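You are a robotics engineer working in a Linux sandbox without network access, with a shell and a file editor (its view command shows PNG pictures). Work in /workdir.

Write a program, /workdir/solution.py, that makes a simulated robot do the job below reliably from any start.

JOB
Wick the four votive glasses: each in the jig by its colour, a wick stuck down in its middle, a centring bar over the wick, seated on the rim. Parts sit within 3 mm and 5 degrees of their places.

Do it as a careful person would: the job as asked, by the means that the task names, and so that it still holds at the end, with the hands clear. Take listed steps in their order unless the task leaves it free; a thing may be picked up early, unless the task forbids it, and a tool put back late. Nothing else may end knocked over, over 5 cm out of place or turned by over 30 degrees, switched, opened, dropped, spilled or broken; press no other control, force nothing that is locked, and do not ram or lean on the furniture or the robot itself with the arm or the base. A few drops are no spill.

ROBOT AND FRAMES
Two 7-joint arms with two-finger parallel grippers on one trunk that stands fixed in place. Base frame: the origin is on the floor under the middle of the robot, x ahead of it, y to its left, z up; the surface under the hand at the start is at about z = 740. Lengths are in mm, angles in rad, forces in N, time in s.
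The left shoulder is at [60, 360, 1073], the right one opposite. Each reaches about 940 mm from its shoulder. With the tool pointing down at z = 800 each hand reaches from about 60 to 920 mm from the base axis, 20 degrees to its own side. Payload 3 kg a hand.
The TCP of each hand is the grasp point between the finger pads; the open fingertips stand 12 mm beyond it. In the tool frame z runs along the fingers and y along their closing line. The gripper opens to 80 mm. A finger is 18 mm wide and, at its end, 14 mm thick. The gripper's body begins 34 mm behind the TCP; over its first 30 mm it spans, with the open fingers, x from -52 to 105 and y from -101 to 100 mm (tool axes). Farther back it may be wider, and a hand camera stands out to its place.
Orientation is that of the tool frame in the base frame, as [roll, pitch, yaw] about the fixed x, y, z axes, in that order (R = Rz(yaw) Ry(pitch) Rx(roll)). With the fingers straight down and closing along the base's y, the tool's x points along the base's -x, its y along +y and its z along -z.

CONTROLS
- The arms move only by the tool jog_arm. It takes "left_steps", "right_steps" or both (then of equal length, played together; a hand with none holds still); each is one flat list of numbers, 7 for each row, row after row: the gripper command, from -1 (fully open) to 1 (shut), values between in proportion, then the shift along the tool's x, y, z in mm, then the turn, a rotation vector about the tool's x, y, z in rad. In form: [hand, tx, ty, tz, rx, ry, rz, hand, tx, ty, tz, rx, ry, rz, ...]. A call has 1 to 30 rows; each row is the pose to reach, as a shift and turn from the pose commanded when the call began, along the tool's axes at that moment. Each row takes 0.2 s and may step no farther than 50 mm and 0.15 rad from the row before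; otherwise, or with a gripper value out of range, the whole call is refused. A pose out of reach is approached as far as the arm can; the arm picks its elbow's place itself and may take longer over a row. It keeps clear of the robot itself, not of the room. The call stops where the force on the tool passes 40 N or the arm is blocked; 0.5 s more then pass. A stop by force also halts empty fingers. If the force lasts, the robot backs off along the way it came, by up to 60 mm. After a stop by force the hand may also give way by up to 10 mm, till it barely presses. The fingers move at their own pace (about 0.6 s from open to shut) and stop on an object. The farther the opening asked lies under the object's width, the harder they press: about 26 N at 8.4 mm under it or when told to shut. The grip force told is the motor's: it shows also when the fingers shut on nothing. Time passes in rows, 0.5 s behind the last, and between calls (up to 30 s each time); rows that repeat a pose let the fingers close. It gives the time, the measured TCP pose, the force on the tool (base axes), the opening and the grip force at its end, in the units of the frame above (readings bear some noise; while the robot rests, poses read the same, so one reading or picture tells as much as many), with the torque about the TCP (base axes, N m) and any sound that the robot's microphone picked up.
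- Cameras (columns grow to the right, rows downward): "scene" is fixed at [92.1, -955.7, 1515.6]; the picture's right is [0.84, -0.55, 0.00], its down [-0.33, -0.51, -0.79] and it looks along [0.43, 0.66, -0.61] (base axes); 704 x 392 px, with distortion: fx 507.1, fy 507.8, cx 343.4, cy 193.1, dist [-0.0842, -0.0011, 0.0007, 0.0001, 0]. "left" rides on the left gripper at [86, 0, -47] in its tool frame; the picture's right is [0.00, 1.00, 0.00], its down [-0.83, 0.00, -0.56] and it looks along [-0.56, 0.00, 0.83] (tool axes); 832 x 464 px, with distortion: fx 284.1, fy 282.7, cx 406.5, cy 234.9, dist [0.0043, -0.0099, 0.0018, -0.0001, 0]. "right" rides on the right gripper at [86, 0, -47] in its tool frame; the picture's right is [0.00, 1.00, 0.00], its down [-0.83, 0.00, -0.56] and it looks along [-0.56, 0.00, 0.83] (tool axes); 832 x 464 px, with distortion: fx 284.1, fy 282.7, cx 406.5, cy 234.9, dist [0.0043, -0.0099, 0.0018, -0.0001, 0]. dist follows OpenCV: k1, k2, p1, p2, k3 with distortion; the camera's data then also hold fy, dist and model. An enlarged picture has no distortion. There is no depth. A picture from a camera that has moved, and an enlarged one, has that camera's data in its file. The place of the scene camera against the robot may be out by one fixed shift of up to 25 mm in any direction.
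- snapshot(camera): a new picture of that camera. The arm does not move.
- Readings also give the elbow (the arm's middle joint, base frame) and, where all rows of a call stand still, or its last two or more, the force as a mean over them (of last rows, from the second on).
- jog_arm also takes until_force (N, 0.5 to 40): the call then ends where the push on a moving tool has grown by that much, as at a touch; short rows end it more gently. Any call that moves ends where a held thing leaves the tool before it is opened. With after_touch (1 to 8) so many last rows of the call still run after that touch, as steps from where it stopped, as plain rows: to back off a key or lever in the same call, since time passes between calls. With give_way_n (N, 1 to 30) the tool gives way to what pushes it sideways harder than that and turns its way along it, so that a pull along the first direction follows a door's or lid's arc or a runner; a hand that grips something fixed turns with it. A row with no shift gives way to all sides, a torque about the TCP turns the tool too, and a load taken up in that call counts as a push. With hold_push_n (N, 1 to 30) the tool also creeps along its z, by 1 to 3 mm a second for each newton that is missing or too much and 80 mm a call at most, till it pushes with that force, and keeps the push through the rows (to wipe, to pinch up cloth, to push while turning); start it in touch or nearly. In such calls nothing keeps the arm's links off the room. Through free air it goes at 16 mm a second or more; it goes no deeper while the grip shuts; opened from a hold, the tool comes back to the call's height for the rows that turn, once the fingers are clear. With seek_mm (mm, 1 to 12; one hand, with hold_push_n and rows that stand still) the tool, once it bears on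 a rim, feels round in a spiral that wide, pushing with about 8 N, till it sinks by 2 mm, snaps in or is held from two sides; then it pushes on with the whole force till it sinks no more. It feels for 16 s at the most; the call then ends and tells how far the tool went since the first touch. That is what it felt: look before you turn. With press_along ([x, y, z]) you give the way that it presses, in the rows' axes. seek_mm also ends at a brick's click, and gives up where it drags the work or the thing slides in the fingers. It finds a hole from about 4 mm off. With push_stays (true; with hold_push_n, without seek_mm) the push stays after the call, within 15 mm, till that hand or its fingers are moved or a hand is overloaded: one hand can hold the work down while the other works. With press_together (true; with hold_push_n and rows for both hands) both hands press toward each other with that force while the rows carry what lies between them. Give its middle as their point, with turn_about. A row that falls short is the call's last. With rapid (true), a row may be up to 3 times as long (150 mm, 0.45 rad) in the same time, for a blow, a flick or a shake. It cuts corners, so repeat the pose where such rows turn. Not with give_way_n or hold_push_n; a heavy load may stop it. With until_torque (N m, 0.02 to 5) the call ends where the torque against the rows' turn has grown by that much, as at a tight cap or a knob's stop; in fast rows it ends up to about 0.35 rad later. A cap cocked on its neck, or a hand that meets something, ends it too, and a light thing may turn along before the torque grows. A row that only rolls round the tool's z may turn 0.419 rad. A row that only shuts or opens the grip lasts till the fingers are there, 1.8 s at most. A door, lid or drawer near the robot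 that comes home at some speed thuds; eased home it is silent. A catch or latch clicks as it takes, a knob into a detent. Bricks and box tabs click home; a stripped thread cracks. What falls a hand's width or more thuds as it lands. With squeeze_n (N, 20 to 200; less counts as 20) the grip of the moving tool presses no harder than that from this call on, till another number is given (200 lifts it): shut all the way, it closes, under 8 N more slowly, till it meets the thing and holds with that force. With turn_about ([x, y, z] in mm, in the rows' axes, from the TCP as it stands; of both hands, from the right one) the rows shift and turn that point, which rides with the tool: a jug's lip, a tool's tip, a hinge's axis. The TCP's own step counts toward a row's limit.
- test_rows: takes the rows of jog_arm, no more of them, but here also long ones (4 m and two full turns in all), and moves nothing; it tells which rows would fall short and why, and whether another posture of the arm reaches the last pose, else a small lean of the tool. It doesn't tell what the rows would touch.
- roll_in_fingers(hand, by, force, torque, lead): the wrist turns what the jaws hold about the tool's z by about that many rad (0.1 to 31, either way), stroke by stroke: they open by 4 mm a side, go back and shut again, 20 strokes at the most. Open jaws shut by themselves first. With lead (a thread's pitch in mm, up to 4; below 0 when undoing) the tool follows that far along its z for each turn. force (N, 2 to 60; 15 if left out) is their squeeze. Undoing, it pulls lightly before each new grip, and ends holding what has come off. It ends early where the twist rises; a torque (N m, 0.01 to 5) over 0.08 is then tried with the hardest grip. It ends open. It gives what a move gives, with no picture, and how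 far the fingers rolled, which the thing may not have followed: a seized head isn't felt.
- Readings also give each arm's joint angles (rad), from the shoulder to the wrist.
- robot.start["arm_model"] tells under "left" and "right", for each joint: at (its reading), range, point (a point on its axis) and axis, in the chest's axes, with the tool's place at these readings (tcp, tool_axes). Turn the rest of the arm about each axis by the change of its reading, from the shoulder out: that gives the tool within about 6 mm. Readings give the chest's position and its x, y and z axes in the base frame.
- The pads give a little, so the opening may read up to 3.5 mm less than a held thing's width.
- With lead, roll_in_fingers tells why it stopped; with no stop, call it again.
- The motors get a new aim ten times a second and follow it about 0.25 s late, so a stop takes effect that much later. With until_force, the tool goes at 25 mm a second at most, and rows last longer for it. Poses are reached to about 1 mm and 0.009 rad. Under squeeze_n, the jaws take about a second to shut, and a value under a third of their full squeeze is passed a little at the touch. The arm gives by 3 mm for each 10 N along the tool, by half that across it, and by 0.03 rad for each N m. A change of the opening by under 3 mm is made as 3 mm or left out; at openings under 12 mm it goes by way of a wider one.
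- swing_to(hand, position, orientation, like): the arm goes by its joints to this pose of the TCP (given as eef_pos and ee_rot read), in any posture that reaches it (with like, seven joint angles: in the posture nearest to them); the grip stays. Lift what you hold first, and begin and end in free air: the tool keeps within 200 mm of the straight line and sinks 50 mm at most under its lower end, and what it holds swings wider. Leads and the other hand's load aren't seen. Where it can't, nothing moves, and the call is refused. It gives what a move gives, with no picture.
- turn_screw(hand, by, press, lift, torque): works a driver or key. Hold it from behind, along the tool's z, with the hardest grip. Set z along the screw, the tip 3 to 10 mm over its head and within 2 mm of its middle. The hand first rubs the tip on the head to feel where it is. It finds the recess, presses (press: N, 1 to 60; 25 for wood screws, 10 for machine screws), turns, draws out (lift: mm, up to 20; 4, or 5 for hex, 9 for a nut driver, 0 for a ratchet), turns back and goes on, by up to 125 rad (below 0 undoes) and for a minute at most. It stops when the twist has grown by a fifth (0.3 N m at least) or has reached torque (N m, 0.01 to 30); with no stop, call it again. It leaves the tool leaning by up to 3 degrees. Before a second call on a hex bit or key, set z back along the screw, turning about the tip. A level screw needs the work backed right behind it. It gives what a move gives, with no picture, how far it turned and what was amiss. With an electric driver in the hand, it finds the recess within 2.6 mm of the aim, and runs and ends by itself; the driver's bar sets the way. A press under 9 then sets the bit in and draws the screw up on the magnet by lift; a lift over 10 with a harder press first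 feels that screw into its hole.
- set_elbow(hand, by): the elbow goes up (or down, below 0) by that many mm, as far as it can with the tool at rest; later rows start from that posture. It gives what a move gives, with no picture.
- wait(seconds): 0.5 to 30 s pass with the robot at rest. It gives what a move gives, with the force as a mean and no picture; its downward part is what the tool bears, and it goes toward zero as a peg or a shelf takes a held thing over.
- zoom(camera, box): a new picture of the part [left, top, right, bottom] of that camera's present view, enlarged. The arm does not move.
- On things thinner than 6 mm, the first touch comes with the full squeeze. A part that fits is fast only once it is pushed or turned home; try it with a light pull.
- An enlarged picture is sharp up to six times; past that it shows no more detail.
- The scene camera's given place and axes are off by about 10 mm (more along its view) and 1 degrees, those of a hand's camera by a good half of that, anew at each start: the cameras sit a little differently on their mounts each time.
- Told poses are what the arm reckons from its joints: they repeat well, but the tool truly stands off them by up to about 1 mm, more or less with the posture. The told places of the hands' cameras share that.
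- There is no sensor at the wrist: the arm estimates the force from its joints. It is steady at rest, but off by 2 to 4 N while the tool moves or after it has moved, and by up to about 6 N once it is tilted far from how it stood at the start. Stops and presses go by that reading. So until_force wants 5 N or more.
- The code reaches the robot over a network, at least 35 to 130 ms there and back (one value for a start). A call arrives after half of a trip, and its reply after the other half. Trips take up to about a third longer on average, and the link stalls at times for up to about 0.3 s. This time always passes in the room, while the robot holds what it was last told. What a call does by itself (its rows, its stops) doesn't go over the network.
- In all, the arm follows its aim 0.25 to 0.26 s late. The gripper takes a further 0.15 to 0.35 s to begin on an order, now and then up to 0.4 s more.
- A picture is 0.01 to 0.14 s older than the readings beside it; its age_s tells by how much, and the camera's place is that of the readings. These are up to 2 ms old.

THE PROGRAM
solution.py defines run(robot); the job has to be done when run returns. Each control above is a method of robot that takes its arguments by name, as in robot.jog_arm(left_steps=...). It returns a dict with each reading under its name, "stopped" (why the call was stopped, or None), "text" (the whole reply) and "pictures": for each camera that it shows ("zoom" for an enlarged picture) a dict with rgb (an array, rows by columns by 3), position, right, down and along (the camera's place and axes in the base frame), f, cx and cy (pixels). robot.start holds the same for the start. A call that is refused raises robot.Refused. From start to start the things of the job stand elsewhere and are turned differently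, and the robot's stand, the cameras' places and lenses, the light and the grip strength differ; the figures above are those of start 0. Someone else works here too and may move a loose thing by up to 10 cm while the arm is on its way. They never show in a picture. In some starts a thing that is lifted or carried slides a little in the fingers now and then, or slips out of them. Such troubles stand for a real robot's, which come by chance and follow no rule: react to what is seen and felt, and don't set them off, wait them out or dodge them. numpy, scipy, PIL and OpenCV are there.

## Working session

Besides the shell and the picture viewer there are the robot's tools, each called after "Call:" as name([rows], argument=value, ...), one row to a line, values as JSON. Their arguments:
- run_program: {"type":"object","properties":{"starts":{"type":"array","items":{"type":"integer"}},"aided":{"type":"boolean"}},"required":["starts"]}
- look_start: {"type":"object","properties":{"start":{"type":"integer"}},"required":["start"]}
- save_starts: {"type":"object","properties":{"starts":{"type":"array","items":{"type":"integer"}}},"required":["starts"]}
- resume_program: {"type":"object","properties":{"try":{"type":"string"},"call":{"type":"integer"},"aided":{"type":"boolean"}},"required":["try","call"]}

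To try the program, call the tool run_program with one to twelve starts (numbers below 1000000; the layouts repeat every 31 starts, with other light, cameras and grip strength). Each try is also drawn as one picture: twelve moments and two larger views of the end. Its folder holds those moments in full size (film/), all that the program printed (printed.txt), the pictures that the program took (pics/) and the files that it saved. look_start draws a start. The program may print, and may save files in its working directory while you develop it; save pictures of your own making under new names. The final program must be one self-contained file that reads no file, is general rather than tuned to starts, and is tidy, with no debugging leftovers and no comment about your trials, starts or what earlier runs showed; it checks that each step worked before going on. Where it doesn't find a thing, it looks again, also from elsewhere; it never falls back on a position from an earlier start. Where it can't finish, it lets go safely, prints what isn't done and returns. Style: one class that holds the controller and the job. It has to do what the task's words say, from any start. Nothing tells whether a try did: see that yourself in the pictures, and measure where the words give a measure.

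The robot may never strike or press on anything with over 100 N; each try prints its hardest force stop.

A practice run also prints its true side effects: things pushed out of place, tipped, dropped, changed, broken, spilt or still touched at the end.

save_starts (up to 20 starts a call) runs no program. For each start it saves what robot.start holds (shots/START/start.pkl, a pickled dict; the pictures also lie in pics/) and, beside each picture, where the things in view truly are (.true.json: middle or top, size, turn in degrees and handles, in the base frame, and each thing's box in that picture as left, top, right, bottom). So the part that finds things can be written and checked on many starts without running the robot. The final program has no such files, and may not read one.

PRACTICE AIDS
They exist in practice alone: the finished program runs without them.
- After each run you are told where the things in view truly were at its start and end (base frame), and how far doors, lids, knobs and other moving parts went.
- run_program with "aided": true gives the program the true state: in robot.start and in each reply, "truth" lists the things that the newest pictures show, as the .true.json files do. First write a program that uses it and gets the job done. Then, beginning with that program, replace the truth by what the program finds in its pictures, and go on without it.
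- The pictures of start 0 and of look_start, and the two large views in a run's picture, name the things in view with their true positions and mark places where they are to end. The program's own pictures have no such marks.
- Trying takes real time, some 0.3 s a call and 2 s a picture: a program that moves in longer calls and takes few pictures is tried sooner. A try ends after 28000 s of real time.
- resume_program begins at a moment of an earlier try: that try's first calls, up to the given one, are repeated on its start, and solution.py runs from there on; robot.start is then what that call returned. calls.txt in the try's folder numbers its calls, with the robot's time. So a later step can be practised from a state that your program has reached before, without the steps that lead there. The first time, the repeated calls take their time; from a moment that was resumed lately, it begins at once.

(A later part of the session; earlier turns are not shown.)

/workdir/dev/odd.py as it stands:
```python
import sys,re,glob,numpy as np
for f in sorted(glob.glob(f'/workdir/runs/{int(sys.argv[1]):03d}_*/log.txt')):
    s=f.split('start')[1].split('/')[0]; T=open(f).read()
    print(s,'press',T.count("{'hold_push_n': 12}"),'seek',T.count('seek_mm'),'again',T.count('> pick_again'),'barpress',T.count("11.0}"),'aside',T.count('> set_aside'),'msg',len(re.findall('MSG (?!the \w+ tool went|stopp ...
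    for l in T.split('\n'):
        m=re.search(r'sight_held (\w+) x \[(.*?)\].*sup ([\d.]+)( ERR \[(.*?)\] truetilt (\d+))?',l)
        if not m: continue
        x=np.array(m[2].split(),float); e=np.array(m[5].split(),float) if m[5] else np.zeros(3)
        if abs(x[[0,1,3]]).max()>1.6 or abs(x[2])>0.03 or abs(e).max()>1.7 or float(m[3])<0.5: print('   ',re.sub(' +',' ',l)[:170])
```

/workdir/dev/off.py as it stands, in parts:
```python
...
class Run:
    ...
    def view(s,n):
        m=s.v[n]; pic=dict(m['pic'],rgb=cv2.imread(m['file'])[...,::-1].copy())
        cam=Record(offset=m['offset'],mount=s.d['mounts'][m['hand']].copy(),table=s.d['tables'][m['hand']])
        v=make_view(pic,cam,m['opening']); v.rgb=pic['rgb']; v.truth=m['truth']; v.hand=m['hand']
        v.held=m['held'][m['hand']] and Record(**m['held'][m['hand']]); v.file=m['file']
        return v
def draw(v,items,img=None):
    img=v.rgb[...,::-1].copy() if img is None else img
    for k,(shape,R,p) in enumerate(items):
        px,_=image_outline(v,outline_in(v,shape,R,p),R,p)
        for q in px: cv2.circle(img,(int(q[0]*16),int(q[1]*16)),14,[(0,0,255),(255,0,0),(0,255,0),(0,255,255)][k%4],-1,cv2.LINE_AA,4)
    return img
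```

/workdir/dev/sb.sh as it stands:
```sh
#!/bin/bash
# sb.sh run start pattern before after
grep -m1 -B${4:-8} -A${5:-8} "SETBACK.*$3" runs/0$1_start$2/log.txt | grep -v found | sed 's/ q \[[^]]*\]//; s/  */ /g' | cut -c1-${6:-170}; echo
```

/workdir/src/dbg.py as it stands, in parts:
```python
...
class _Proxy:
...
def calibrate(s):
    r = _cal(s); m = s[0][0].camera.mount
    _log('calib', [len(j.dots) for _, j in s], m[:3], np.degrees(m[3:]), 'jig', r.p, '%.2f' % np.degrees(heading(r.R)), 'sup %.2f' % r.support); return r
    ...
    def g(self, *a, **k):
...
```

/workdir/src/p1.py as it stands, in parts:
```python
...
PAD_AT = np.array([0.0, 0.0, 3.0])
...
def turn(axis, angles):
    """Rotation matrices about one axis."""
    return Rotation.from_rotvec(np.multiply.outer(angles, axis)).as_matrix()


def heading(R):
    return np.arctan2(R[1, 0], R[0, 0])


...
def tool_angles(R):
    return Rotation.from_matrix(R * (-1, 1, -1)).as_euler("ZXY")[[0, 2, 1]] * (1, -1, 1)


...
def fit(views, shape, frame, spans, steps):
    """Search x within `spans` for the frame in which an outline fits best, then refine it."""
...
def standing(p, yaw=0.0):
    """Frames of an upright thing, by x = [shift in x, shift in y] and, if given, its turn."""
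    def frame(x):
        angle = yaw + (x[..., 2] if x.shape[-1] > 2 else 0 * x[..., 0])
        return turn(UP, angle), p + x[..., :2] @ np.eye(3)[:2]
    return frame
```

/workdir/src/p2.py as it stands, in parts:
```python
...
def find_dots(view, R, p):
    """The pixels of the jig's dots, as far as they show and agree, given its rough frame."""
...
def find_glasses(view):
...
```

```bash
cd /workdir && python3 dev/odd.py 20; bash dev/sb.sh 20 406 slipped 6 14 220
```

```text
400 press 1 seek 0 again 0 barpress 4 aside 4 msg 0
401 press 2 seek 0 again 0 barpress 4 aside 6 msg 0
402 press 1 seek 1 again 0 barpress 4 aside 5 msg 0
    [181 269.7s r364] fit sight_held bar x [-0.11 2.63 0. 0.23] p [620.76 -76.48 857.61] tilt 0.0 yaw -0.1 sup 0.91 ERR [ 0.77 0.52 -0.39] truetilt 0 dyaw -0.1
403 press 3 seek 0 again 0 barpress 4 aside 4 msg 0
404 press 0 seek 0 again 0 barpress 4 aside 5 msg 0
405 press 1 seek 0 again 0 barpress 0 aside 0 msg 0
406 press 1 seek 0 again 0 barpress 4 aside 6 msg 1
407 press 2 seek 0 again 0 barpress 4 aside 6 msg 0
    [140 213.0s r278] fit sight_held glass x [ 1.14 -1.21 0.01 0.57] p [ 669.2 -282.35 781.8 ] tilt 0.5 yaw 99.9 sup 0.83 ERR [-0.73 -3.1 0.8 ] truetilt 0
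408 press 0 seek 0 again 0 barpress 4 aside 6 msg 0
    [126 187.3s r260] fit sight_held glass x [ 1.38 -1.61 -0.03 0.34] p [620.79 -26.3 780.99] tilt 1.6 yaw -60.3 sup 0.79 ERR [0.36 0.48 0.98] truetilt 0
    [126 187.3s r260] fit sight_held glass x [ 1.36 -1.61 -0.03 0.34] p [620.8 -26.32 780.99] tilt 1.6 yaw -60.3 sup 0.79 ERR [0.37 0.46 0.98] truetilt 0
409 press 3 seek 0 again 0 barpress 4 aside 6 msg 0
    [187 293.8s r401] fit sight_held bar x [-0.11 2.45 0.01 0.37] p [ 621.16 -125.86 857.84] tilt 0.4 yaw -0.0 sup 0.94 ERR [ 0.21 1.13 -0.16] truetilt 0 dyaw -0.0
410 press 0 seek 0 again 0 barpress 4 aside 6 msg 0
411 press 1 seek 0 again 0 barpress 4 aside 7 msg 0
[85 130.5s r166] jog right 8 [531.4, 6.8, 836.3] F [-0.5, -0.9, -0.5] w 71.9 0.0
[86 130.5s r169] fit sight glass x [-0.12 -0.69] p [531.97 5.39 740. ] tilt 0.0 yaw 0.0 sup 0.92 ERR [-0.03 -0.61 0. ] truetilt 0
[87 133.1s r171] jog right 4 {'until_force': 10} [531.9, 5.8, 787.8] F [-2.6, 0.0, -0.2] w 71.9 0.1
[88 134.8s r173] jog right 1 [532.0, 5.7, 787.9] F [-2.5, -0.1, -0.2] w 53.7 25.8
[88 134.8s r173] picked [531.97 5.65 787.9 1.05 -0. 0. ] held [ 0.29 -0. 47.9 ] w 53.7
[89 136.4s r175] jog right 6 [561.7, -38.2, 847.9] F [-0.4, 0.3, -0.4] w 0.0 18.1 MSG stopped in row 5 (right hand): the held thing left the tool; the commanded pose is now the measured one
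[89 136.4s r175] SETBACK seat_glass a glass slipped out of the fingers
[89 136.4s r175] > recover a glass slipped out of the fingers
[90 137.5s r176] jog right 3 [561.3, -37.8, 888.0] F [-0.2, 1.2, -1.7] w 0.0 18.7
[90 137.5s r176] > search [561.7 -38.2 847.9]
[91 139.7s r178] jog right 8 [536.5, -54.8, 959.6] F [-0.5, 0.3, -0.3] w 79.6 0.0
[92 139.7s r180] > survey
[92 139.7s r180] > seat_glass [yellow blue]
[92 139.7s r180] > pick right blueglass[516.04 15.16 740. ]
[93 142.1s r181] jog right 7 [516.2, 15.3, 836.2] F [-2.5, -1.6, 1.3] w 71.5 0.0
[94 142.1s r183] fit sight glass x [-0.81 0.86] p [515.23 16.02 740. ] tilt 0.0 yaw 0.0 sup 0.91 ERR [-0.77 0.02 0. ] truetilt 0
[95 144.7s r185] jog right 4 {'until_force': 10} [514.8, 16.2, 787.8] F [-0.9, -1.6, 0.4] w 71.5 0.0
[96 146.4s r187] jog right 1 [514.8, 16.1, 788.0] F [-0.9, -1.9, 0.5] w 53.2 25.4
[96 146.4s r187] picked [514.91 16.1 787.95 1.05 0. 0. ] held [-0.14 -0. 48. ] w 53.2
[97 148.2s r190] jog right 6 [590.5, -86.8, 867.9] F [-1.4, -0.1, -3.1] w 53.2 26.2
/workdir/dev/odd.py:4: SyntaxWarning: invalid escape sequence '\w'
  print(s,'press',T.count("{'hold_push_n': 12}"),'seek',T.count('seek_mm'),'again',T.count('> pick_again'),'barpress',T.count("11.0}"),'aside',T.count('> set_aside'),'msg',len(re.findall('MSG (?!the \w+ tool went|stopped in row . \(\w+ hand\): it sank)',T)))
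```

```bash
cd /workdir && cat > /tmp/a.py <<'E'
exec(open('/workdir/dev/off.py').read())
r=Run(20,407); print(r.d['leaflet'][1], np.degrees(heading(r.d['leaflet'][0])), sorted(r.v)[:20])
n=sorted(r.v)[0]; v=r.view(n); a=draw(v,[(leaflet_outline,*r.d['leaflet'])])
r2=Run(20,405); print(r2.d['leaflet'][1], np.degrees(heading(r2.d['leaflet'][0])), sorted(r2.v))
v=r2.view(sorted(r2.v)[0]); b=draw(v,[(leaflet_outline,*r2.d['leaflet'])])
v=r2.view(96); gl=list(find_glasses(v)); print([(g.colour,g.p,round(g.merit,2)) for g in gl]); c=draw(v,[(glass_outline,g.R,g.p) for g in gl])
v=r2.view(93); d=cv2.resize(draw(v,[]),(832,464))
cv2.imwrite('dev/t.jpg',np.vstack([np.hstack([a,b]),np.hstack([c,d])]))
E
python3 /tmp/a.py
```

```text
[ 855.03 -278.33  740.  ] -11.561979053500984 [5, 8, 11, 14, 19, 23, 26, 29, 32, 35, 39, 42, 44, 48, 51, 55, 58, 60, 64, 67]
[ 838.33 -307.26  740.  ] 7.27254004069147 [5, 8, 11, 14, 19, 23, 26, 29, 32, 35, 39, 42, 44, 47, 51, 56, 59, 62, 64, 69, 74, 77, 82, 88, 93, 96, 98, 101, 103]
[('green', array([830.67, 119.13, 740.  ]), np.float64(0.69))]
```

View /workdir/dev/t.jpg

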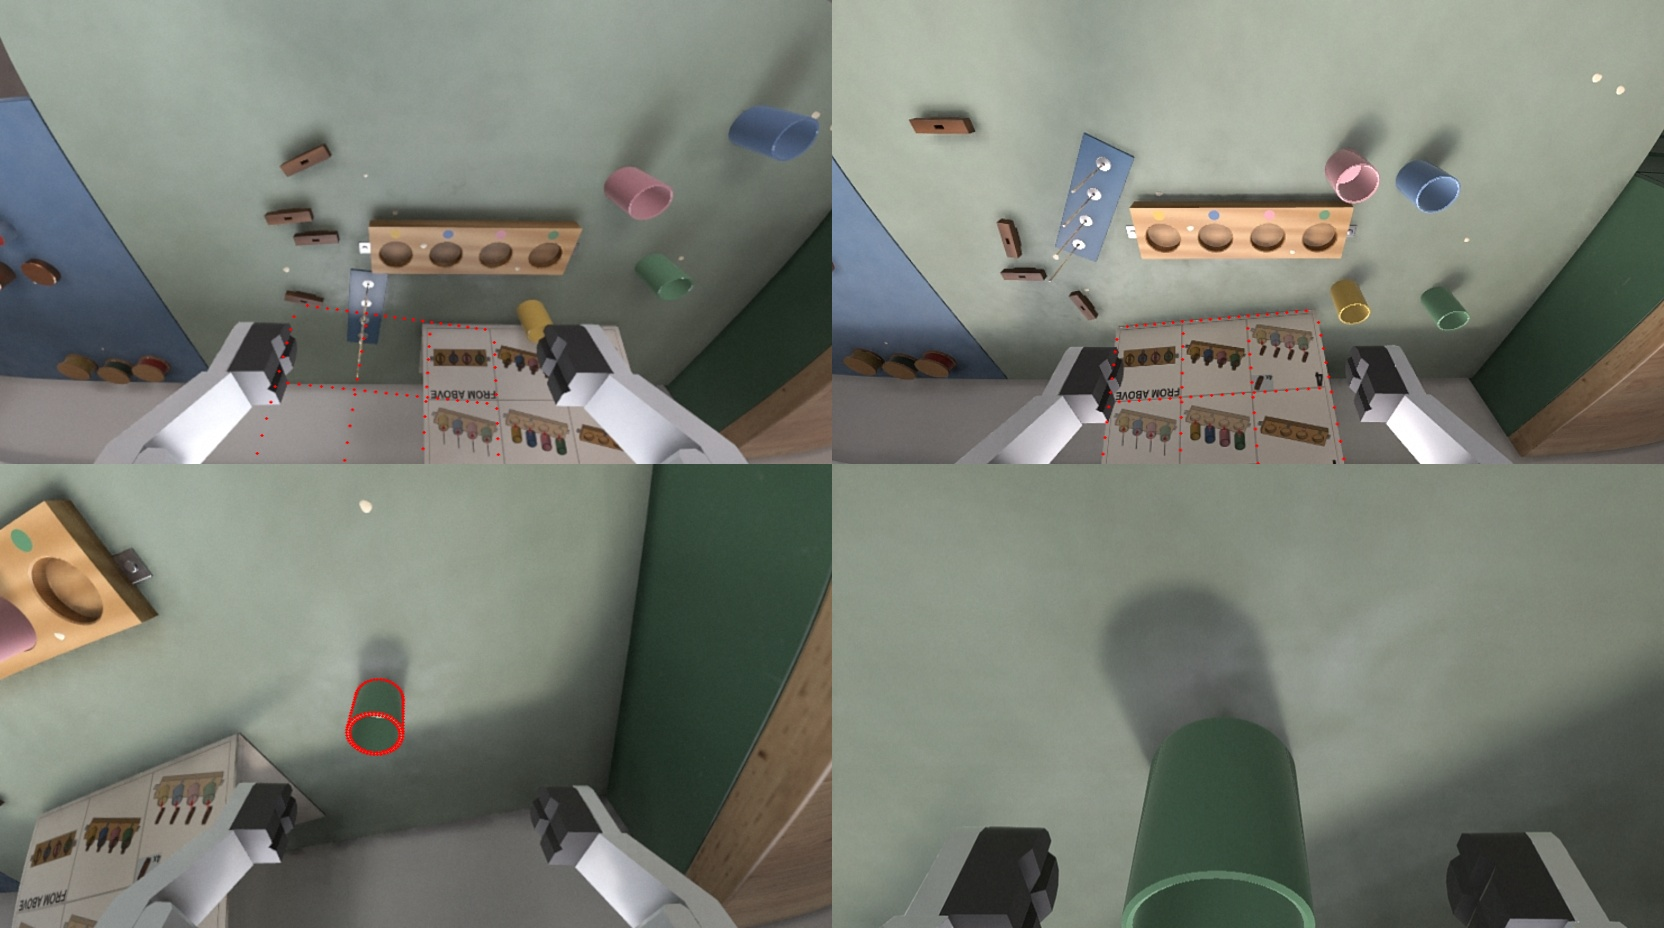

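```bash
cd /workdir && grep -A40 "pick left greenglass\[770" runs/020_start405/log.txt | grep jog | cut -c1-200; grep calib runs/020_start405/log.txt; cat > /tmp/a.py <<'E'
exec(open('/workdir/dev/off.py').read())
r=Run(20,405)
for n in (93,96,98,101,103):
    v=r.view(n); print(n,v.p,np.degrees(tool_angles(v.R)),{k:x for k,x in r.v[n]['pic'].items() if k in('age_s','f','cx','cy')},[t['centre'] for t in v.truth if 'green' in t['name']])
for n in (19,23,26,29,32,35):
    v=r.view(n); print(n,v.hand,v.p,np.degrees(tool_angles(v.R)),[(g.colour,g.p[:2]) for g in find_glasses(v)])
E
python3 /tmp/a.py
```

```text
[89 128.5s r179]   jog right 6  [502.9, -440.3, 956.0] F [0.0, 0.9, 2.2] w 66.6 0.0 q [-0.72 -0.14  0.55  2.54  0.12  0.72 -0.52]
[90 130.0s r180]   jog right 5  [390.4, -499.7, 1060.3] F [-0.7, 0.1, 2.2] w 66.6 0.1 q [-0.77 -0.62  0.35  2.66  0.23  1.09 -0.59]
[91 132.7s r182]   jog left 7  [628.1, 219.4, 921.0] F [0.7, -0.4, 1.0] w 72.0 0.1 q [ 0.37  0.31 -0.13  2.08  0.05  0.76 -0.23]
[92 135.4s r184]   jog left 7  [770.8, 127.0, 835.0] F [0.0, -0.6, 0.0] w 72.0 0.1 q [ 0.34  0.91 -0.04  1.29  0.04  0.94 -0.4 ]
[94 136.7s r189]   jog left 3  [771.1, 127.3, 875.3] F [0.4, 0.8, 0.5] w 72.0 0.1 q [ 0.34  0.85 -0.03  1.29  0.03  1.   -0.4 ]
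[95 138.8s r190]   jog left 8  [725.2, 141.4, 960.3] F [-0.2, -0.2, 1.0] w 80.0 0.0 q [ 0.41  0.57 -0.11  1.54  0.06  1.03 -0.03]
[97 141.2s r194]   jog left 7  [830.0, 119.5, 836.3] F [0.7, 1.2, 0.4] w 72.0 0.0 q [ 0.33  1.09 -0.06  1.    0.1   0.93 -0.27]
[99 142.4s r196]   jog left 3  [830.1, 119.6, 875.8] F [0.4, -0.4, -0.6] w 72.0 0.0 q [ 0.33  1.02 -0.06  1.01  0.1   0.98 -0.27]
[100 144.6s r198]   jog left 8  [727.6, 150.9, 960.1] F [-1.3, 0.7, -0.6] w 80.0 0.0 q [ 0.41  0.58 -0.12  1.54  0.07  1.03 -0.04]
[102 146.9s r202]   jog left 7  [834.4, 119.5, 835.8] F [-0.3, 0.9, 1.5] w 72.0 0.0 q [ 0.32  1.11 -0.04  0.95  0.08  0.96 -0.26]
[104 148.1s r205]   jog left 3  [834.4, 119.7, 875.4] F [1.5, 1.0, 0.6] w 72.0 0.1 q [ 0.32  1.05 -0.04  0.96  0.07  1.01 -0.26]
[14 16.8s r25] calib [3, 4, 3] [5.36 1.43 0.82] [-0.04  0.21  0.03] jig [ 612.16 -253.3   740.  ] 0.13 sup 0.91
[29 39.7s r52] calib [4, 3, 4] [-13.4  -34.58   0.03] [ -0.29  13.45 -19.53] jig [ 625.17 -235.43  740.  ] 22.58 sup 0.87
93 [770.64 127.12 835.18] [-40.18   0.05  -0.09] {'f': 525.7, 'cx': 406.6, 'cy': 204.7, 'age_s': 0.041} [[814.0, 81.0, 771.0]]
96 [724.91 141.47 960.28] [-18.07   0.06   0.21] {'f': 284.1, 'cx': 406.5, 'cy': 234.9, 'age_s': 0.041} [[814.0, 81.0, 771.0]]
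98 [830.01 119.47 836.19] [-29.95   7.42  -0.18] {'f': 503.0, 'cx': 396.3, 'cy': 229.9, 'age_s': 0.025} [[814.0, 81.0, 771.0]]
101 [727.73 151.14 960.31] [-17.34  -0.19   0.17] {'f': 284.1, 'cx': 406.5, 'cy': 234.9, 'age_s': 0.039} [[814.0, 81.0, 771.0]]
103 [834.13 119.48 835.89] [-30.01   7.22   0.07] {'f': 503.0, 'cx': 397.2, 'cy': 229.9, 'age_s': 0.049} [[814.0, 81.0, 771.0]]
19 left [ 409.71   90.7  1080.51] [-0.13 -0.06 -0.  ] [('yellow', array([782.98,  88.25])), ('blue', array([548.6 ,  51.55])), ('pink', array([575.48, -54.17])), ('green', array([730.36, 264.23]))]
23 left [ 575.02 -212.03  909.88] [-113.75    0.06   -0.09] [('pink', array([ 472.05, -140.05]))]
26 left [ 574.73 -212.62  880.14] [-48.17  -0.03  -0.1 ] [('yellow', array([680.64,   2.72]))]
29 left [ 574.32 -212.63  910.05] [17.72 -0.1   0.28] [('yellow', array([680.68,   2.12])), ('blue', array([444.99, -34.63])), ('pink', array([ 472.24, -140.05]))]
32 left [ 409.87   89.64 1079.73] [0.18 0.02 0.1 ] [('yellow', array([782.73,  88.16])), ('blue', array([548.41,  51.28])), ('pink', array([575.35, -54.33])), ('green', array([729.84, 264.  ]))]
35 left [ 609.78  109.82 1040.25] [0.17 0.04 0.08] [('yellow', array([807.35,  13.28])), ('blue', array([571.75, -23.66])), ('pink', array([ 598.96, -129.47])), ('green', array([754.59, 189.48]))]
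```

```bash
cd /workdir && cat > dev/t_cal.py <<'E'
exec(open('/workdir/dev/off.py').read())
import re
runs=[(int(m[1]),int(m[2])) for d in sorted(glob.glob('runs/0*')) if (m:=re.match(r'runs/(\d+)_start(\d+)',d)) and int(m[1]) in map(int,sys.argv[1:])]
for n,s in runs:
    r=Run(n,s); ks=sorted(r.v); out=f'{s} '
    V={}
    for hand,idx in (('right',ks[:4]),('left',ks[4:8])):
        vs=[r.view(k) for k in idx]; cam=vs[0].camera
        for v in vs: v.camera=cam
        old=cam.mount.copy(); cam.mount=np.zeros(6)
        R,p=r.d['jig']
        si=[(v,find_dots(v,R,p)) for v in vs]
        j=calibrate(si); V[hand]=vs
        out+=f"| {hand[0]} {[len(x.dots) for _,x in si]} old{old[:3].round(1)}{np.degrees(old[3:]).round(1)} new{cam.mount[:3].round(1)}{np.degrees(cam.mount[3:]).round(1)} {j.p[:2].round(1)} {np.degrees(heading(j.R)):.2f} {j.support:.2f} "
    print(re.sub(' +',' ',out),flush=True)
E
python3 dev/t_cal.py 19 > /tmp/c19 & python3 dev/t_cal.py 20; wait; cat /tmp/c19
```

```text
400 | r [4, 4, 4, 3] old[0.8 2.5 2.5][-0.2 -0.1 -0.1] new[0.7 1.8 2.3][-0.2 0.1 -0.5] [ 613.1 -103.9] -0.17 0.86 | l [4, 3, 3, 4] old[ 2.5 1.8 -8.6][-0.4 0.3 -0.2] new[ 2.6 1.8 -8.5][-0.4 0.3 -0.3] [ 612.9 -103.8] -0.01 0.88 
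401 | r [4, 3, 4, 3] old[-1.8 0.9 -5.4][0. 0.1 0. ] new[-1.6 0.8 -5.3][-0.1 0.2 0. ] [ 662.6 -151.8] 0.24 0.81 | l [4, 4, 4, 4] old[-0.2 3.4 8.7][ 0.6 -0.1 -0.5] new[-0.2 3. 8.8][ 0.5 0. -0.7] [ 662.6 -152.7] 0.12 0.88 
402 | r [4, 3, 4, 3] old[-4. -6.9 6.1][ 0.2 -0.3 -0. ] new[-4.3 -7.3 6. ][ 0.2 -0.2 -0.3] [ 613.2 -203.5] 0.02 0.90 | l [4, 4, 4, 4] old[-3.5 -1.8 5.5][ 0.1 -0. 0.5] new[-3.5 -2.3 5.5][0.1 0.1 0.3] [ 613.4 -202.5] 0.10 0.91 
403 | r [4, 3, 4, 3] old[ 4.8 3.1 -10.2][-0.6 0.4 -0.2] new[ 4.8 3.6 -10.2][-0.6 0.2 0.1] [ 612.9 -252.6] 0.15 0.77 | l [3, 4, 3, 4] old[-7.3 -0.4 2.3][-0.7 0.1 0. ] new[-7.4 -0.7 2.2][-0.7 0.2 -0. ] [ 611.9 -253. ] -0.10 0.89 
404 | r [4, 3, 4, 3] old[ 4.4 2.3 -9.1][-0.1 -0.3 0.9] new[ 4.4 1.6 -9.2][-0.1 -0.1 0.6] [ 612.1 -203. ] 0.22 0.81 | l [4, 4, 3, 4] old[ 3.4 -3.7 -6.4][ 0.1 -0.3 -0.5] new[ 3.2 -5.4 -6.4][ 0.2 0.2 -0.9] [ 611.4 -204. ] 0.09 0.85 
405 | r [4, 3, 4, 3] old[5.4 1.4 0.8][-0. 0.2 0. ] new[5.7 1.6 1.1][-0.1 0.2 0.1] [ 612.1 -253.3] 0.02 0.85 | l [4, 4, 3, 4] old[-13.4 -34.6 0. ][ -0.3 13.4 -19.5] new[-5.8 -4.4 0.1][-0.3 0.8 -1. ] [ 612.5 -253.1] 0.13 0.83 
406 | r [4, 3, 4, 3] old[ 1.8 -0.3 3.5][-0.1 0.2 0.2] new[ 1.9 -0.1 3.5][-0.1 0.2 0.3] [ 662.5 -153.7] -0.02 0.84 | l [4, 4, 4, 4] old[ 6. -2.2 2.5][-0.4 -0.5 0.2] new[ 6.2 -3.9 2.8][-0.5 -0. -0.6] [ 662.6 -152.5] 0.23 0.86 
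407 | r [4, 3, 4, 3] old[-7. -3.4 1.9][-0.4 0. -0. ] new[-6.9 -3.8 1.9][-0.5 0.2 -0.3] [ 663.2 -154.2] -0.20 0.86 | l [4, 4, 4, 4] old[ 1. -2.5 5.5][ 0.1 -0.2 0.1] new[ 1.1 -2.8 5.6][ 0. -0. -0.1] [ 663. -153.2] 0.11 0.85 
408 | r [4, 3, 4, 3] old[-7.4 4.7 7.1][-0.2 -0. 0.7] new[-7.4 3.5 6.9][-0.2 0.4 0.1] [ 612.4 -153. ] 0.17 0.88 | l [4, 4, 4, 4] old[10. 8.8 -0.9][ 0.1 0.1 -0.3] new[10.1 8.3 -0.9][ 0. 0.3 -0.6] [ 613.6 -153.1] 0.20 0.88 
409 | r [4, 3, 4, 3] old[ 0.4 -0.2 -5. ][-0.7 -0.1 0.1] new[ 0.4 -0.7 -5. ][-0.7 0.1 -0.1] [ 612.7 -252.6] 0.22 0.81 | l [4, 4, 3, 4] old[ 6.1 -5.4 -4.9][-0.6 -0.3 -0.2] new[ 6.3 -6. -4.8][-0.6 -0.2 -0.5] [ 612.9 -253.5] 0.08 0.87 
410 | r [4, 3, 4, 3] old[ 3.8 -1.3 -5.9][-0.5 0.1 0.1] new[ 3.7 -1.5 -6. ][-0.5 0.2 -0. ] [ 612.9 -203.8] 0.03 0.83 | l [4, 4, 4, 4] old[ 0.4 -3.4 -0.2][-0.1 -0.3 0.4] new[ 0.5 -4.8 -0.1][-0.2 0.1 -0.1] [ 612.2 -203.1] 0.18 0.88 
411 | r [4, 3, 4, 3] old[-0.3 -3.1 -5. ][ 0. -0.3 -0.3] new[-0.3 -3.6 -5. ][ 0. -0.1 -0.6] [ 712.4 -204.4] -0.11 0.77 | l [3, 4, 3, 4] old[ 0.1 -5.5 -0.5][0.2 0.9 0.1] new[ 0.1 -6.2 -0.5][ 0.2 1.2 -0.3] [ 713.1 -203.4] 0.18 0.82 
24 | r [4, 3, 4, 3] old[ 3.7 -5.1 -3.9][-0.1 0. -0.2] new[ 3.8 -5.1 -3.8][-0.2 0. -0.2] [ 712.4 -302.7] 0.30 0.78 | l [4, 3, 4, 4] old[ 1. -1.5 -4. ][0.2 0.5 0.1] new[ 1. -0.8 -3.9][0.2 0.2 0.5] [ 712.8 -302.9] -0.02 0.82 
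311 | r [4, 3, 4, 3] old[-1.5 -0.3 -5.3][ 0.2 0.1 -0.1] new[-1.5 -0.3 -5.3][ 0.3 0.1 -0.1] [ 612.6 -203.1] 0.03 0.87 | l [4, 4, 4, 4] old[2.7 0.1 0.2][-0.5 0.2 -0.2] new[ 2.5 0.6 -0. ][-0.4 -0. 0.2] [ 614.1 -202.2] 0.18 0.91 
312 | r [4, 3, 4, 3] old[-2. -1.5 5.6][-0.3 -0.3 0.3] new[-2. -2.6 5.5][-0.3 0. -0.2] [ 612.6 -253.2] 0.21 0.83 | l [4, 4, 3, 4] old[ 7.8 4.2 -7.3][ 0.1 -0. 0.8] new[ 7.8 3.1 -7.3][0.1 0.3 0.4] [ 612.5 -253.4] -0.05 0.87 
313 | r [4, 3, 4, 3] old[-11.5 0.3 10.9][0.3 0.1 0.9] new[-11.5 -0.6 10.8][0.4 0.5 0.3] [ 662.8 -153.2] -0.00 0.84 | l [4, 4, 4, 4] old[ 5.6 -1.4 3.5][ 0.2 0.3 -0.1] new[ 5.6 -1. 3.4][0.2 0.1 0.1] [ 662.7 -153.3] 0.07 0.83 
314 | r [4, 3, 4, 3] old[-1.3 6.1 -4. ][ 0.4 -0.3 -0.3] new[-1.2 5.9 -4. ][ 0.4 -0.2 -0.4] [ 663.7 -154.5] 0.01 0.86 | l [4, 3, 3, 4] old[-7.2 1.3 12.2][0.1 0.1 0.4] new[-7.3 1.4 12.1][0.2 0.1 0.5] [ 662.6 -152.8] 0.16 0.87 
318 | r [4, 3, 4, 3] old[-3.4 -0.5 5.5][-0. 0.1 0.3] new[-3.3 -1.3 5.5][-0. 0.4 -0.2] [ 713.4 -202.4] 0.32 0.82 | l [4, 4, 3, 4] old[ 0.3 -1.2 -2.9][-0.4 -0.2 0. ] new[ 0.4 -1.1 -2.9][-0.4 -0.2 0.1] [ 711.9 -202.9] 0.01 0.83 
319 | r [4, 3, 4, 3] old[13.3 8.2 -8.9][-0. 0.2 0.4] new[13.2 7.8 -9. ][0. 0.3 0.2] [ 660.5 -153.2] 0.10 0.81 | l [4, 4, 4, 4] old[ 2.7 -1.2 0.6][0.1 0.4 0.3] new[ 2.6 -1.2 0.6][0.2 0.4 0.4] [ 662.8 -153.2] 0.10 0.87 
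320 | r [4, 3, 4, 3] old[ 2.7 5.8 -3.1][-0.2 0. 0.5] new[ 3.2 4.1 -3. ][-0.3 0.6 -0. ] [ 612.8 -151.7] 0.48 0.87 | l [4, 4, 4, 4] old[2.4 5.2 2.5][-0.6 0.5 -0.5] new[2.3 5.2 2.4][-0.6 0.5 -0.5] [ 612.6 -153.1] 0.11 0.90 
321 | r [4, 3, 4, 3] old[-4.9 4.3 5.9][-0.5 -0.7 1.2] new[-5. 3.2 5.7][-0.4 -0.3 0.6] [ 612.7 -154.1] -0.09 0.88 | l [4, 4, 4, 4] old[ 7.3 -0.2 -8. ][0. 0.5 0.6] new[ 7.6 -0.6 -7.7][-0.1 0.6 0.3] [ 612.8 -154. ] 0.09 0.79 
323 | r [4, 3, 4, 3] old[-7.7 -1.1 10. ][-0.2 -0. 0.7] new[-7.7 -1.3 10. ][-0.2 0.1 0.6] [ 613.1 -202.9] 0.05 0.86 | l [4, 4, 3, 4] old[-2.6 1.8 -1.6][-0.6 -0.1 -0.2] new[-2.7 1.9 -1.7][-0.6 -0.2 -0.1] [ 613.3 -202.9] 0.07 0.90 
336 | r [4, 3, 4, 3] old[-3.7 -1.4 3.1][ 0.1 -0.1 -0.3] new[-3.9 -1.9 3. ][ 0.1 0.1 -0.5] [ 612.5 -302.9] 0.10 0.85 | l [4, 4, 3, 4] old[-2.5 -0.6 0. ][-0.2 0.4 0.2] new[-2.6 -1.4 -0.2][-0.2 0.7 -0.1] [ 612.7 -302.8] 0.08 0.89 
339 | r [4, 3, 4, 3] old[-1.4 7.7 2.2][ 0.1 -0.6 0.5] new[-1.5 7.3 2.1][ 0.2 -0.4 0.2] [ 663.5 -153.5] 0.03 0.86 | l [2, 4, 4, 4] old[-0.5 7.3 9.8][0.4 0.4 0. ] new[-0.5 6.5 9.8][ 0.4 0.6 -0.3] [ 662.4 -153.6] 0.04 0.85 
```

```bash
cd /workdir && cat > dev/t_leaf.py <<'E'
exec(open('/workdir/dev/off.py').read())
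import re
runs=[(int(m[1]),int(m[2])) for d in sorted(glob.glob('runs/0*')) if (m:=re.match(r'runs/(\d+)_start(\d+)',d)) and int(m[1]) in map(int,sys.argv[1:])]
for n,s in runs:
    r=Run(n,s); ks=sorted(r.v); out=f'{s} '
    jig=Record(R=r.d['jig'][0],p=r.d['jig'][1])
    vs=[r.view(k) for k in ks[:8]]
    T=[t for k in ks for t in (r.v[k]['truth'] or []) if 'leaflet' in t['name']][0]
    for name,sel in (('r',[0]),('l',[4]),('rl',[0,4])):
        t0=time.time(); vv=[vs[i] for i in sel]
        rough=fit(vv, leaflet_outline, standing(jig.p + (220, 0, 0)), (170, 300, 0.42), (10, 10, 0.06))
        f=fit(vv, leaflet_outline, standing(rough.p, heading(rough.R)),(15, 15, 0.06), (3, 3, 0.015))
        e=f.p+f.R[:,0]*95-T['centre']
        out+=f"| {name} {e[:2].round(0)} {np.degrees(heading(f.R))-90-T['yaw']:.0f} sup {f.support:.2f} {time.time()-t0:.1f}s "
    out+=f" rel {(f.p-jig.p)[:2].round(0)}"
    print(re.sub(' +',' ',out),flush=True)
E
python3 dev/t_leaf.py 19 > /tmp/c19 & python3 dev/t_leaf.py 20; wait; cat /tmp/c19
```

```text
400 | r [ 1. -4.] -1 sup 0.84 0.4s | l [-1. 0.] -0 sup 0.82 0.4s | rl [ 1. -5.] -1 sup 0.79 0.7s rel [242. 21.]
401 | r [ 0. -0.] 0 sup 0.76 0.3s | l [-0. -1.] -0 sup 0.78 0.4s | rl [ 0. -0.] 0 sup 0.79 0.7s rel [234. -24.]
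402 | r [ 7. -4.] -0 sup 0.76 0.4s | l [ 3. -4.] -1 sup 0.79 0.4s | rl [ 6. -3.] -0 sup 0.76 0.7s rel [209. 23.]
403 | r [3. 6.] 0 sup 0.67 0.3s | l [-0. -3.] -1 sup 0.79 0.3s | rl [-1. 2.] 2 sup 0.63 0.7s rel [218. -74.]
404 | r [-1. 1.] 0 sup 0.83 0.3s | l [-5. -6.] 0 sup 0.78 0.4s | rl [-4. -4.] 0 sup 0.77 0.7s rel [204. 102.]
405 | r [1. 2.] 0 sup 0.83 0.3s | l [-170. 207.] 11 sup 0.31 0.3s | rl [1. 2.] 0 sup 0.58 0.7s rel [226. -54.]
406 | r [ 2. -1.] -0 sup 0.73 0.3s | l [-3. -7.] -2 sup 0.80 0.3s | rl [-3. -4.] -2 sup 0.68 0.7s rel [191. 62.]
407 | r [ -24. -281.] -12 sup 0.47 0.3s | l [ 4. -1.] -1 sup 0.72 0.3s | rl [ 3. -2.] -1 sup 0.72 0.7s rel [216. 139.]
408 | r [ 1. -4.] -2 sup 0.86 0.3s | l [-1. -1.] -1 sup 0.81 0.3s | rl [ 1. -3.] -1 sup 0.83 0.7s rel [157. 17.]
409 | r [ 3. -2.] 0 sup 0.80 0.3s | l [-0. -3.] -1 sup 0.76 0.3s | rl [ 2. -3.] 0 sup 0.74 0.7s rel [152. 48.]
410 | r [3. 1.] 0 sup 0.74 0.3s | l [-2. -5.] -1 sup 0.67 0.3s | rl [ 3. -3.] 0 sup 0.66 0.6s rel [180. 82.]
411 | r [ 1. -7.] -1 sup 0.81 0.4s | l [ 1. -4.] -1 sup 0.81 0.4s | rl [ 0. -7.] -0 sup 0.82 0.8s rel [195. 72.]
24 | r [1. 5.] 0 sup 0.78 0.3s | l [1. 5.] -1 sup 0.69 0.4s | rl [1. 5.] -0 sup 0.74 0.8s rel [193. 120.]
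311 | r [-2. 1.] 1 sup 0.79 0.4s | l [2. 6.] 1 sup 0.84 0.4s | rl [1. 4.] 1 sup 0.82 0.7s rel [207. 108.]
312 | r [ 2. -3.] -0 sup 0.82 0.3s | l [-1. -8.] -1 sup 0.71 0.3s | rl [-0. -8.] -1 sup 0.69 0.7s rel [224. -61.]
313 | r [ 5. -7.] -1 sup 0.81 0.3s | l [4. 3.] -0 sup 0.73 0.4s | rl [ 5. -2.] -1 sup 0.72 0.7s rel [198. 62.]
314 | r [ 4. -4.] -0 sup 0.81 0.3s | l [4. 4.] 0 sup 0.75 0.3s | rl [5. 3.] -1 sup 0.76 0.7s rel [218. 142.]
318 | r [ 4. -4.] -0 sup 0.81 0.3s | l [4. 2.] 0 sup 0.68 0.3s | rl [ 4. -4.] -0 sup 0.73 0.6s rel [198. 72.]
319 | r [ 2. -3.] 0 sup 0.76 0.3s | l [6. 2.] 1 sup 0.86 0.3s | rl [ 3. -3.] 0 sup 0.79 0.7s rel [241. 35.]
320 | r [ 3. -5.] -0 sup 0.85 0.3s | l [ 3. -0.] -1 sup 0.86 0.3s | rl [ 3. -1.] -1 sup 0.84 0.7s rel [ 253. -106.]
321 | r [ 1. -8.] -1 sup 0.86 0.4s | l [-5. -3.] -0 sup 0.77 0.4s | rl [-0. -5.] -1 sup 0.80 0.7s rel [153. 26.]
323 | r [ 1. -3.] 1 sup 0.81 0.4s | l [4. 0.] -0 sup 0.81 0.4s | rl [ 1. -2.] 1 sup 0.77 0.7s rel [226. -2.]
336 | r [-1. 0.] 0 sup 0.85 0.3s | l [-3. -2.] -0 sup 0.84 0.4s | rl [-2. -3.] -0 sup 0.82 0.7s rel [113. -5.]
339 | r [ 6. -5.] -0 sup 0.83 0.3s | l [-4. -9.] -4 sup 0.82 0.3s | rl [ 2. -4.] 0 sup 0.78 0.7s rel [235. -25.]
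```

```bash
cd /workdir && cat > /tmp/a.py <<'E'
exec(open('/workdir/dev/off.py').read())
ims=[]
for s,n in ((311,52),(314,53)):
    r=Run(19,s); v=r.view(n); held=v.held
    T=min([t for t in v.truth if 'glass' in t['name']],key=lambda t:np.linalg.norm(t['centre']-v.p)); print(T, v.p, held.p, np.degrees(tool_angles(v.R)))
    def frame(x):
        swing = turn((0, 1, 0), x[..., 2])
        p = PAD_AT + swing @ (held.p - PAD_AT) + x[..., [0, 3, 1]]
        return v.R @ swing @ held.R, v.p + p @ v.R.T
    t0=time.time(); f=fit([v],glass_outline,frame,(12, 22, 0.3, 0.9), (1.5, 1.5, 0.04, 2)); print(f.x,f.support,f.p+f.R[:,2]*31-T['centre'],time.time()-t0)
    u=fit([v], glass_outline, frame, (0.7, 0.7, 0.01, 0.7), (0.7, 0.7, 1, 0.7)); print(u.x,u.support,u.p+u.R[:,2]*31-T['centre'])
    ims.append(draw(v,[(glass_outline,f.R,f.p),(glass_outline,u.R,u.p)]))
cv2.imwrite('dev/t.jpg',np.hstack(ims))
E
python3 /tmp/a.py; grep -B8 -A8 "^\[52 " runs/019_start311/log.txt | sed 's/ q \[[^]]*\]//; s/  */ /g' | cut -c1-200 | grep -v found
```

```text
{'name': 'pink votive glass', 'centre': [625.0, -158.0, 794.0], 'size': [54.0, 54.0, 62.0], 'yaw': -124.0, 'tilt': 0, 'foot_top_z': [762.0, 825.0]} [ 619.92 -161.35  827.21] [-0.32 -0.   47.5 ] [40.15 -0.02 -0.25]
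[-5.5  16.88  0.    0.08] 0.931086291061738 [-0.61  0.33 -0.17] 0.18745684623718262
[-0.75  1.21 -0.01  1.49] 0.12932591529855095 [-5.1  -1.52 15.49]
{'name': 'pink votive glass', 'centre': [671.0, -111.0, 811.0], 'size': [54.0, 54.0, 62.0], 'yaw': -158.0, 'tilt': 0, 'foot_top_z': [780.0, 842.0]} [ 670.51 -110.49  828.26] [-0.16  0.   48.2 ] [-59.73   0.15   0.18]
[-6.84 12.67  0.32 -0.25] 0.47311346199271614 [  0.69  -1.83 -11.94] 0.17775607109069824
[ 0.12 -0.77  0.    0.16] 0.6408811224836541 [-0.29  0.57  0.82]
[45 72.2s r141] jog right 9 [494.6, -185.9, 908.3] F [-2.2, 2.0, 1.3] w 72.0 0.1
[46 75.1s r145] jog right 8 [525.4, 29.1, 836.5] F [-0.6, 0.5, 0.6] w 72.0 0.0
[47 75.1s r148] fit sight glass x [-0.55 1.08] p [524.44 29.87 740. ] tilt 0.0 yaw 0.0 sup 0.88 ERR [-0.56 0.87 0. ] truetilt 0
[48 77.8s r150] jog right 4 {'until_force': 10} [524.3, 29.6, 787.2] F [-0.8, 1.6, 1.5] w 72.0 0.0
[49 79.7s r154] jog right 1 [524.1, 29.7, 787.5] F [-0.3, 1.7, 1.4] w 53.2 37.2
[49 79.7s r154] picked [524.24 29.72 787.55 1.05 -0. -0. ] held [-0.32 -0. 47.5 ] w 53.2
[50 82.1s r158] jog right 5 [562.6, -45.5, 826.9] F [-1.1, 1.6, -0.1] w 52.9 36.7
[51 83.7s r161] jog right 5 [620.3, -161.4, 827.5] F [-0.6, 0.8, -1.4] w 52.9 37.1
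[52 83.7s r164] fit seat_glass jig x [-0.04 0.23] p [ 612.58 -202.92 740. ] tilt 0.0 yaw 0.0 sup 0.90 
[52 83.7s r164] fit sight_held glass x [ 4.29 11.12 0.07 0.71] p [ 614.21 -165.57 768.67] tilt 4.0 yaw 40.1 sup 0.68 ERR [-9.22 -6.08 5.6 ] truetilt 0
[52 83.7s r164] fit sight_held glass x [-0.75 1.21 -0.01 1.49] p [ 620.17 -159.47 778.49] tilt 0.5 yaw 40.2 sup 0.13 ERR [-5.1 -1.52 15.49] truetilt 0
[53 84.7s r166] jog right 1 [623.7, -159.4, 826.2] F [-1.6, -0.4, -0.7] w 52.9 37.3
[54 85.8s r168] jog right 9 {'until_force': 7.0} [623.7, -159.5, 826.1] F [-1.7, 0.0, 0.7] w 52.9 36.8 TOUCH
[55 87.9s r172] jog right 8 {'hold_push_n': 12} [624.1, -159.0, 825.9] F [-5.0, -1.0, 12.1] w 52.9 37.3
[56 104.7s r204] jog right 8 {'hold_push_n': 12, 'seek_mm': 3} [623.6, -162.0, 825.3] F [-0.4, 2.4, 4.2] w 52.6 35.0 MSG the right tool went since the first touch: [-0.7, -3.2, -0.6]
[57 121.5s r239] jog right 8 {'hold_push_n': 12, 'seek_mm': 5} [628.0, -158.9, 825.5] F [-6.0, 5.8, 7.9] w 52.6 35.9 MSG the right tool went since the first touch: [4.4, 3.0, 0.1]
[57 121.5s r239] SETBACK seat_glass the pink glass did not go into its pocket
[57 121.5s r239] > recover the pink glass did not go into its pocket
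[58 122.7s r243] jog right 3 [628.1, -161.4, 861.5] F [-1.8, 1.0, -3.9] w 52.6 35.8
```

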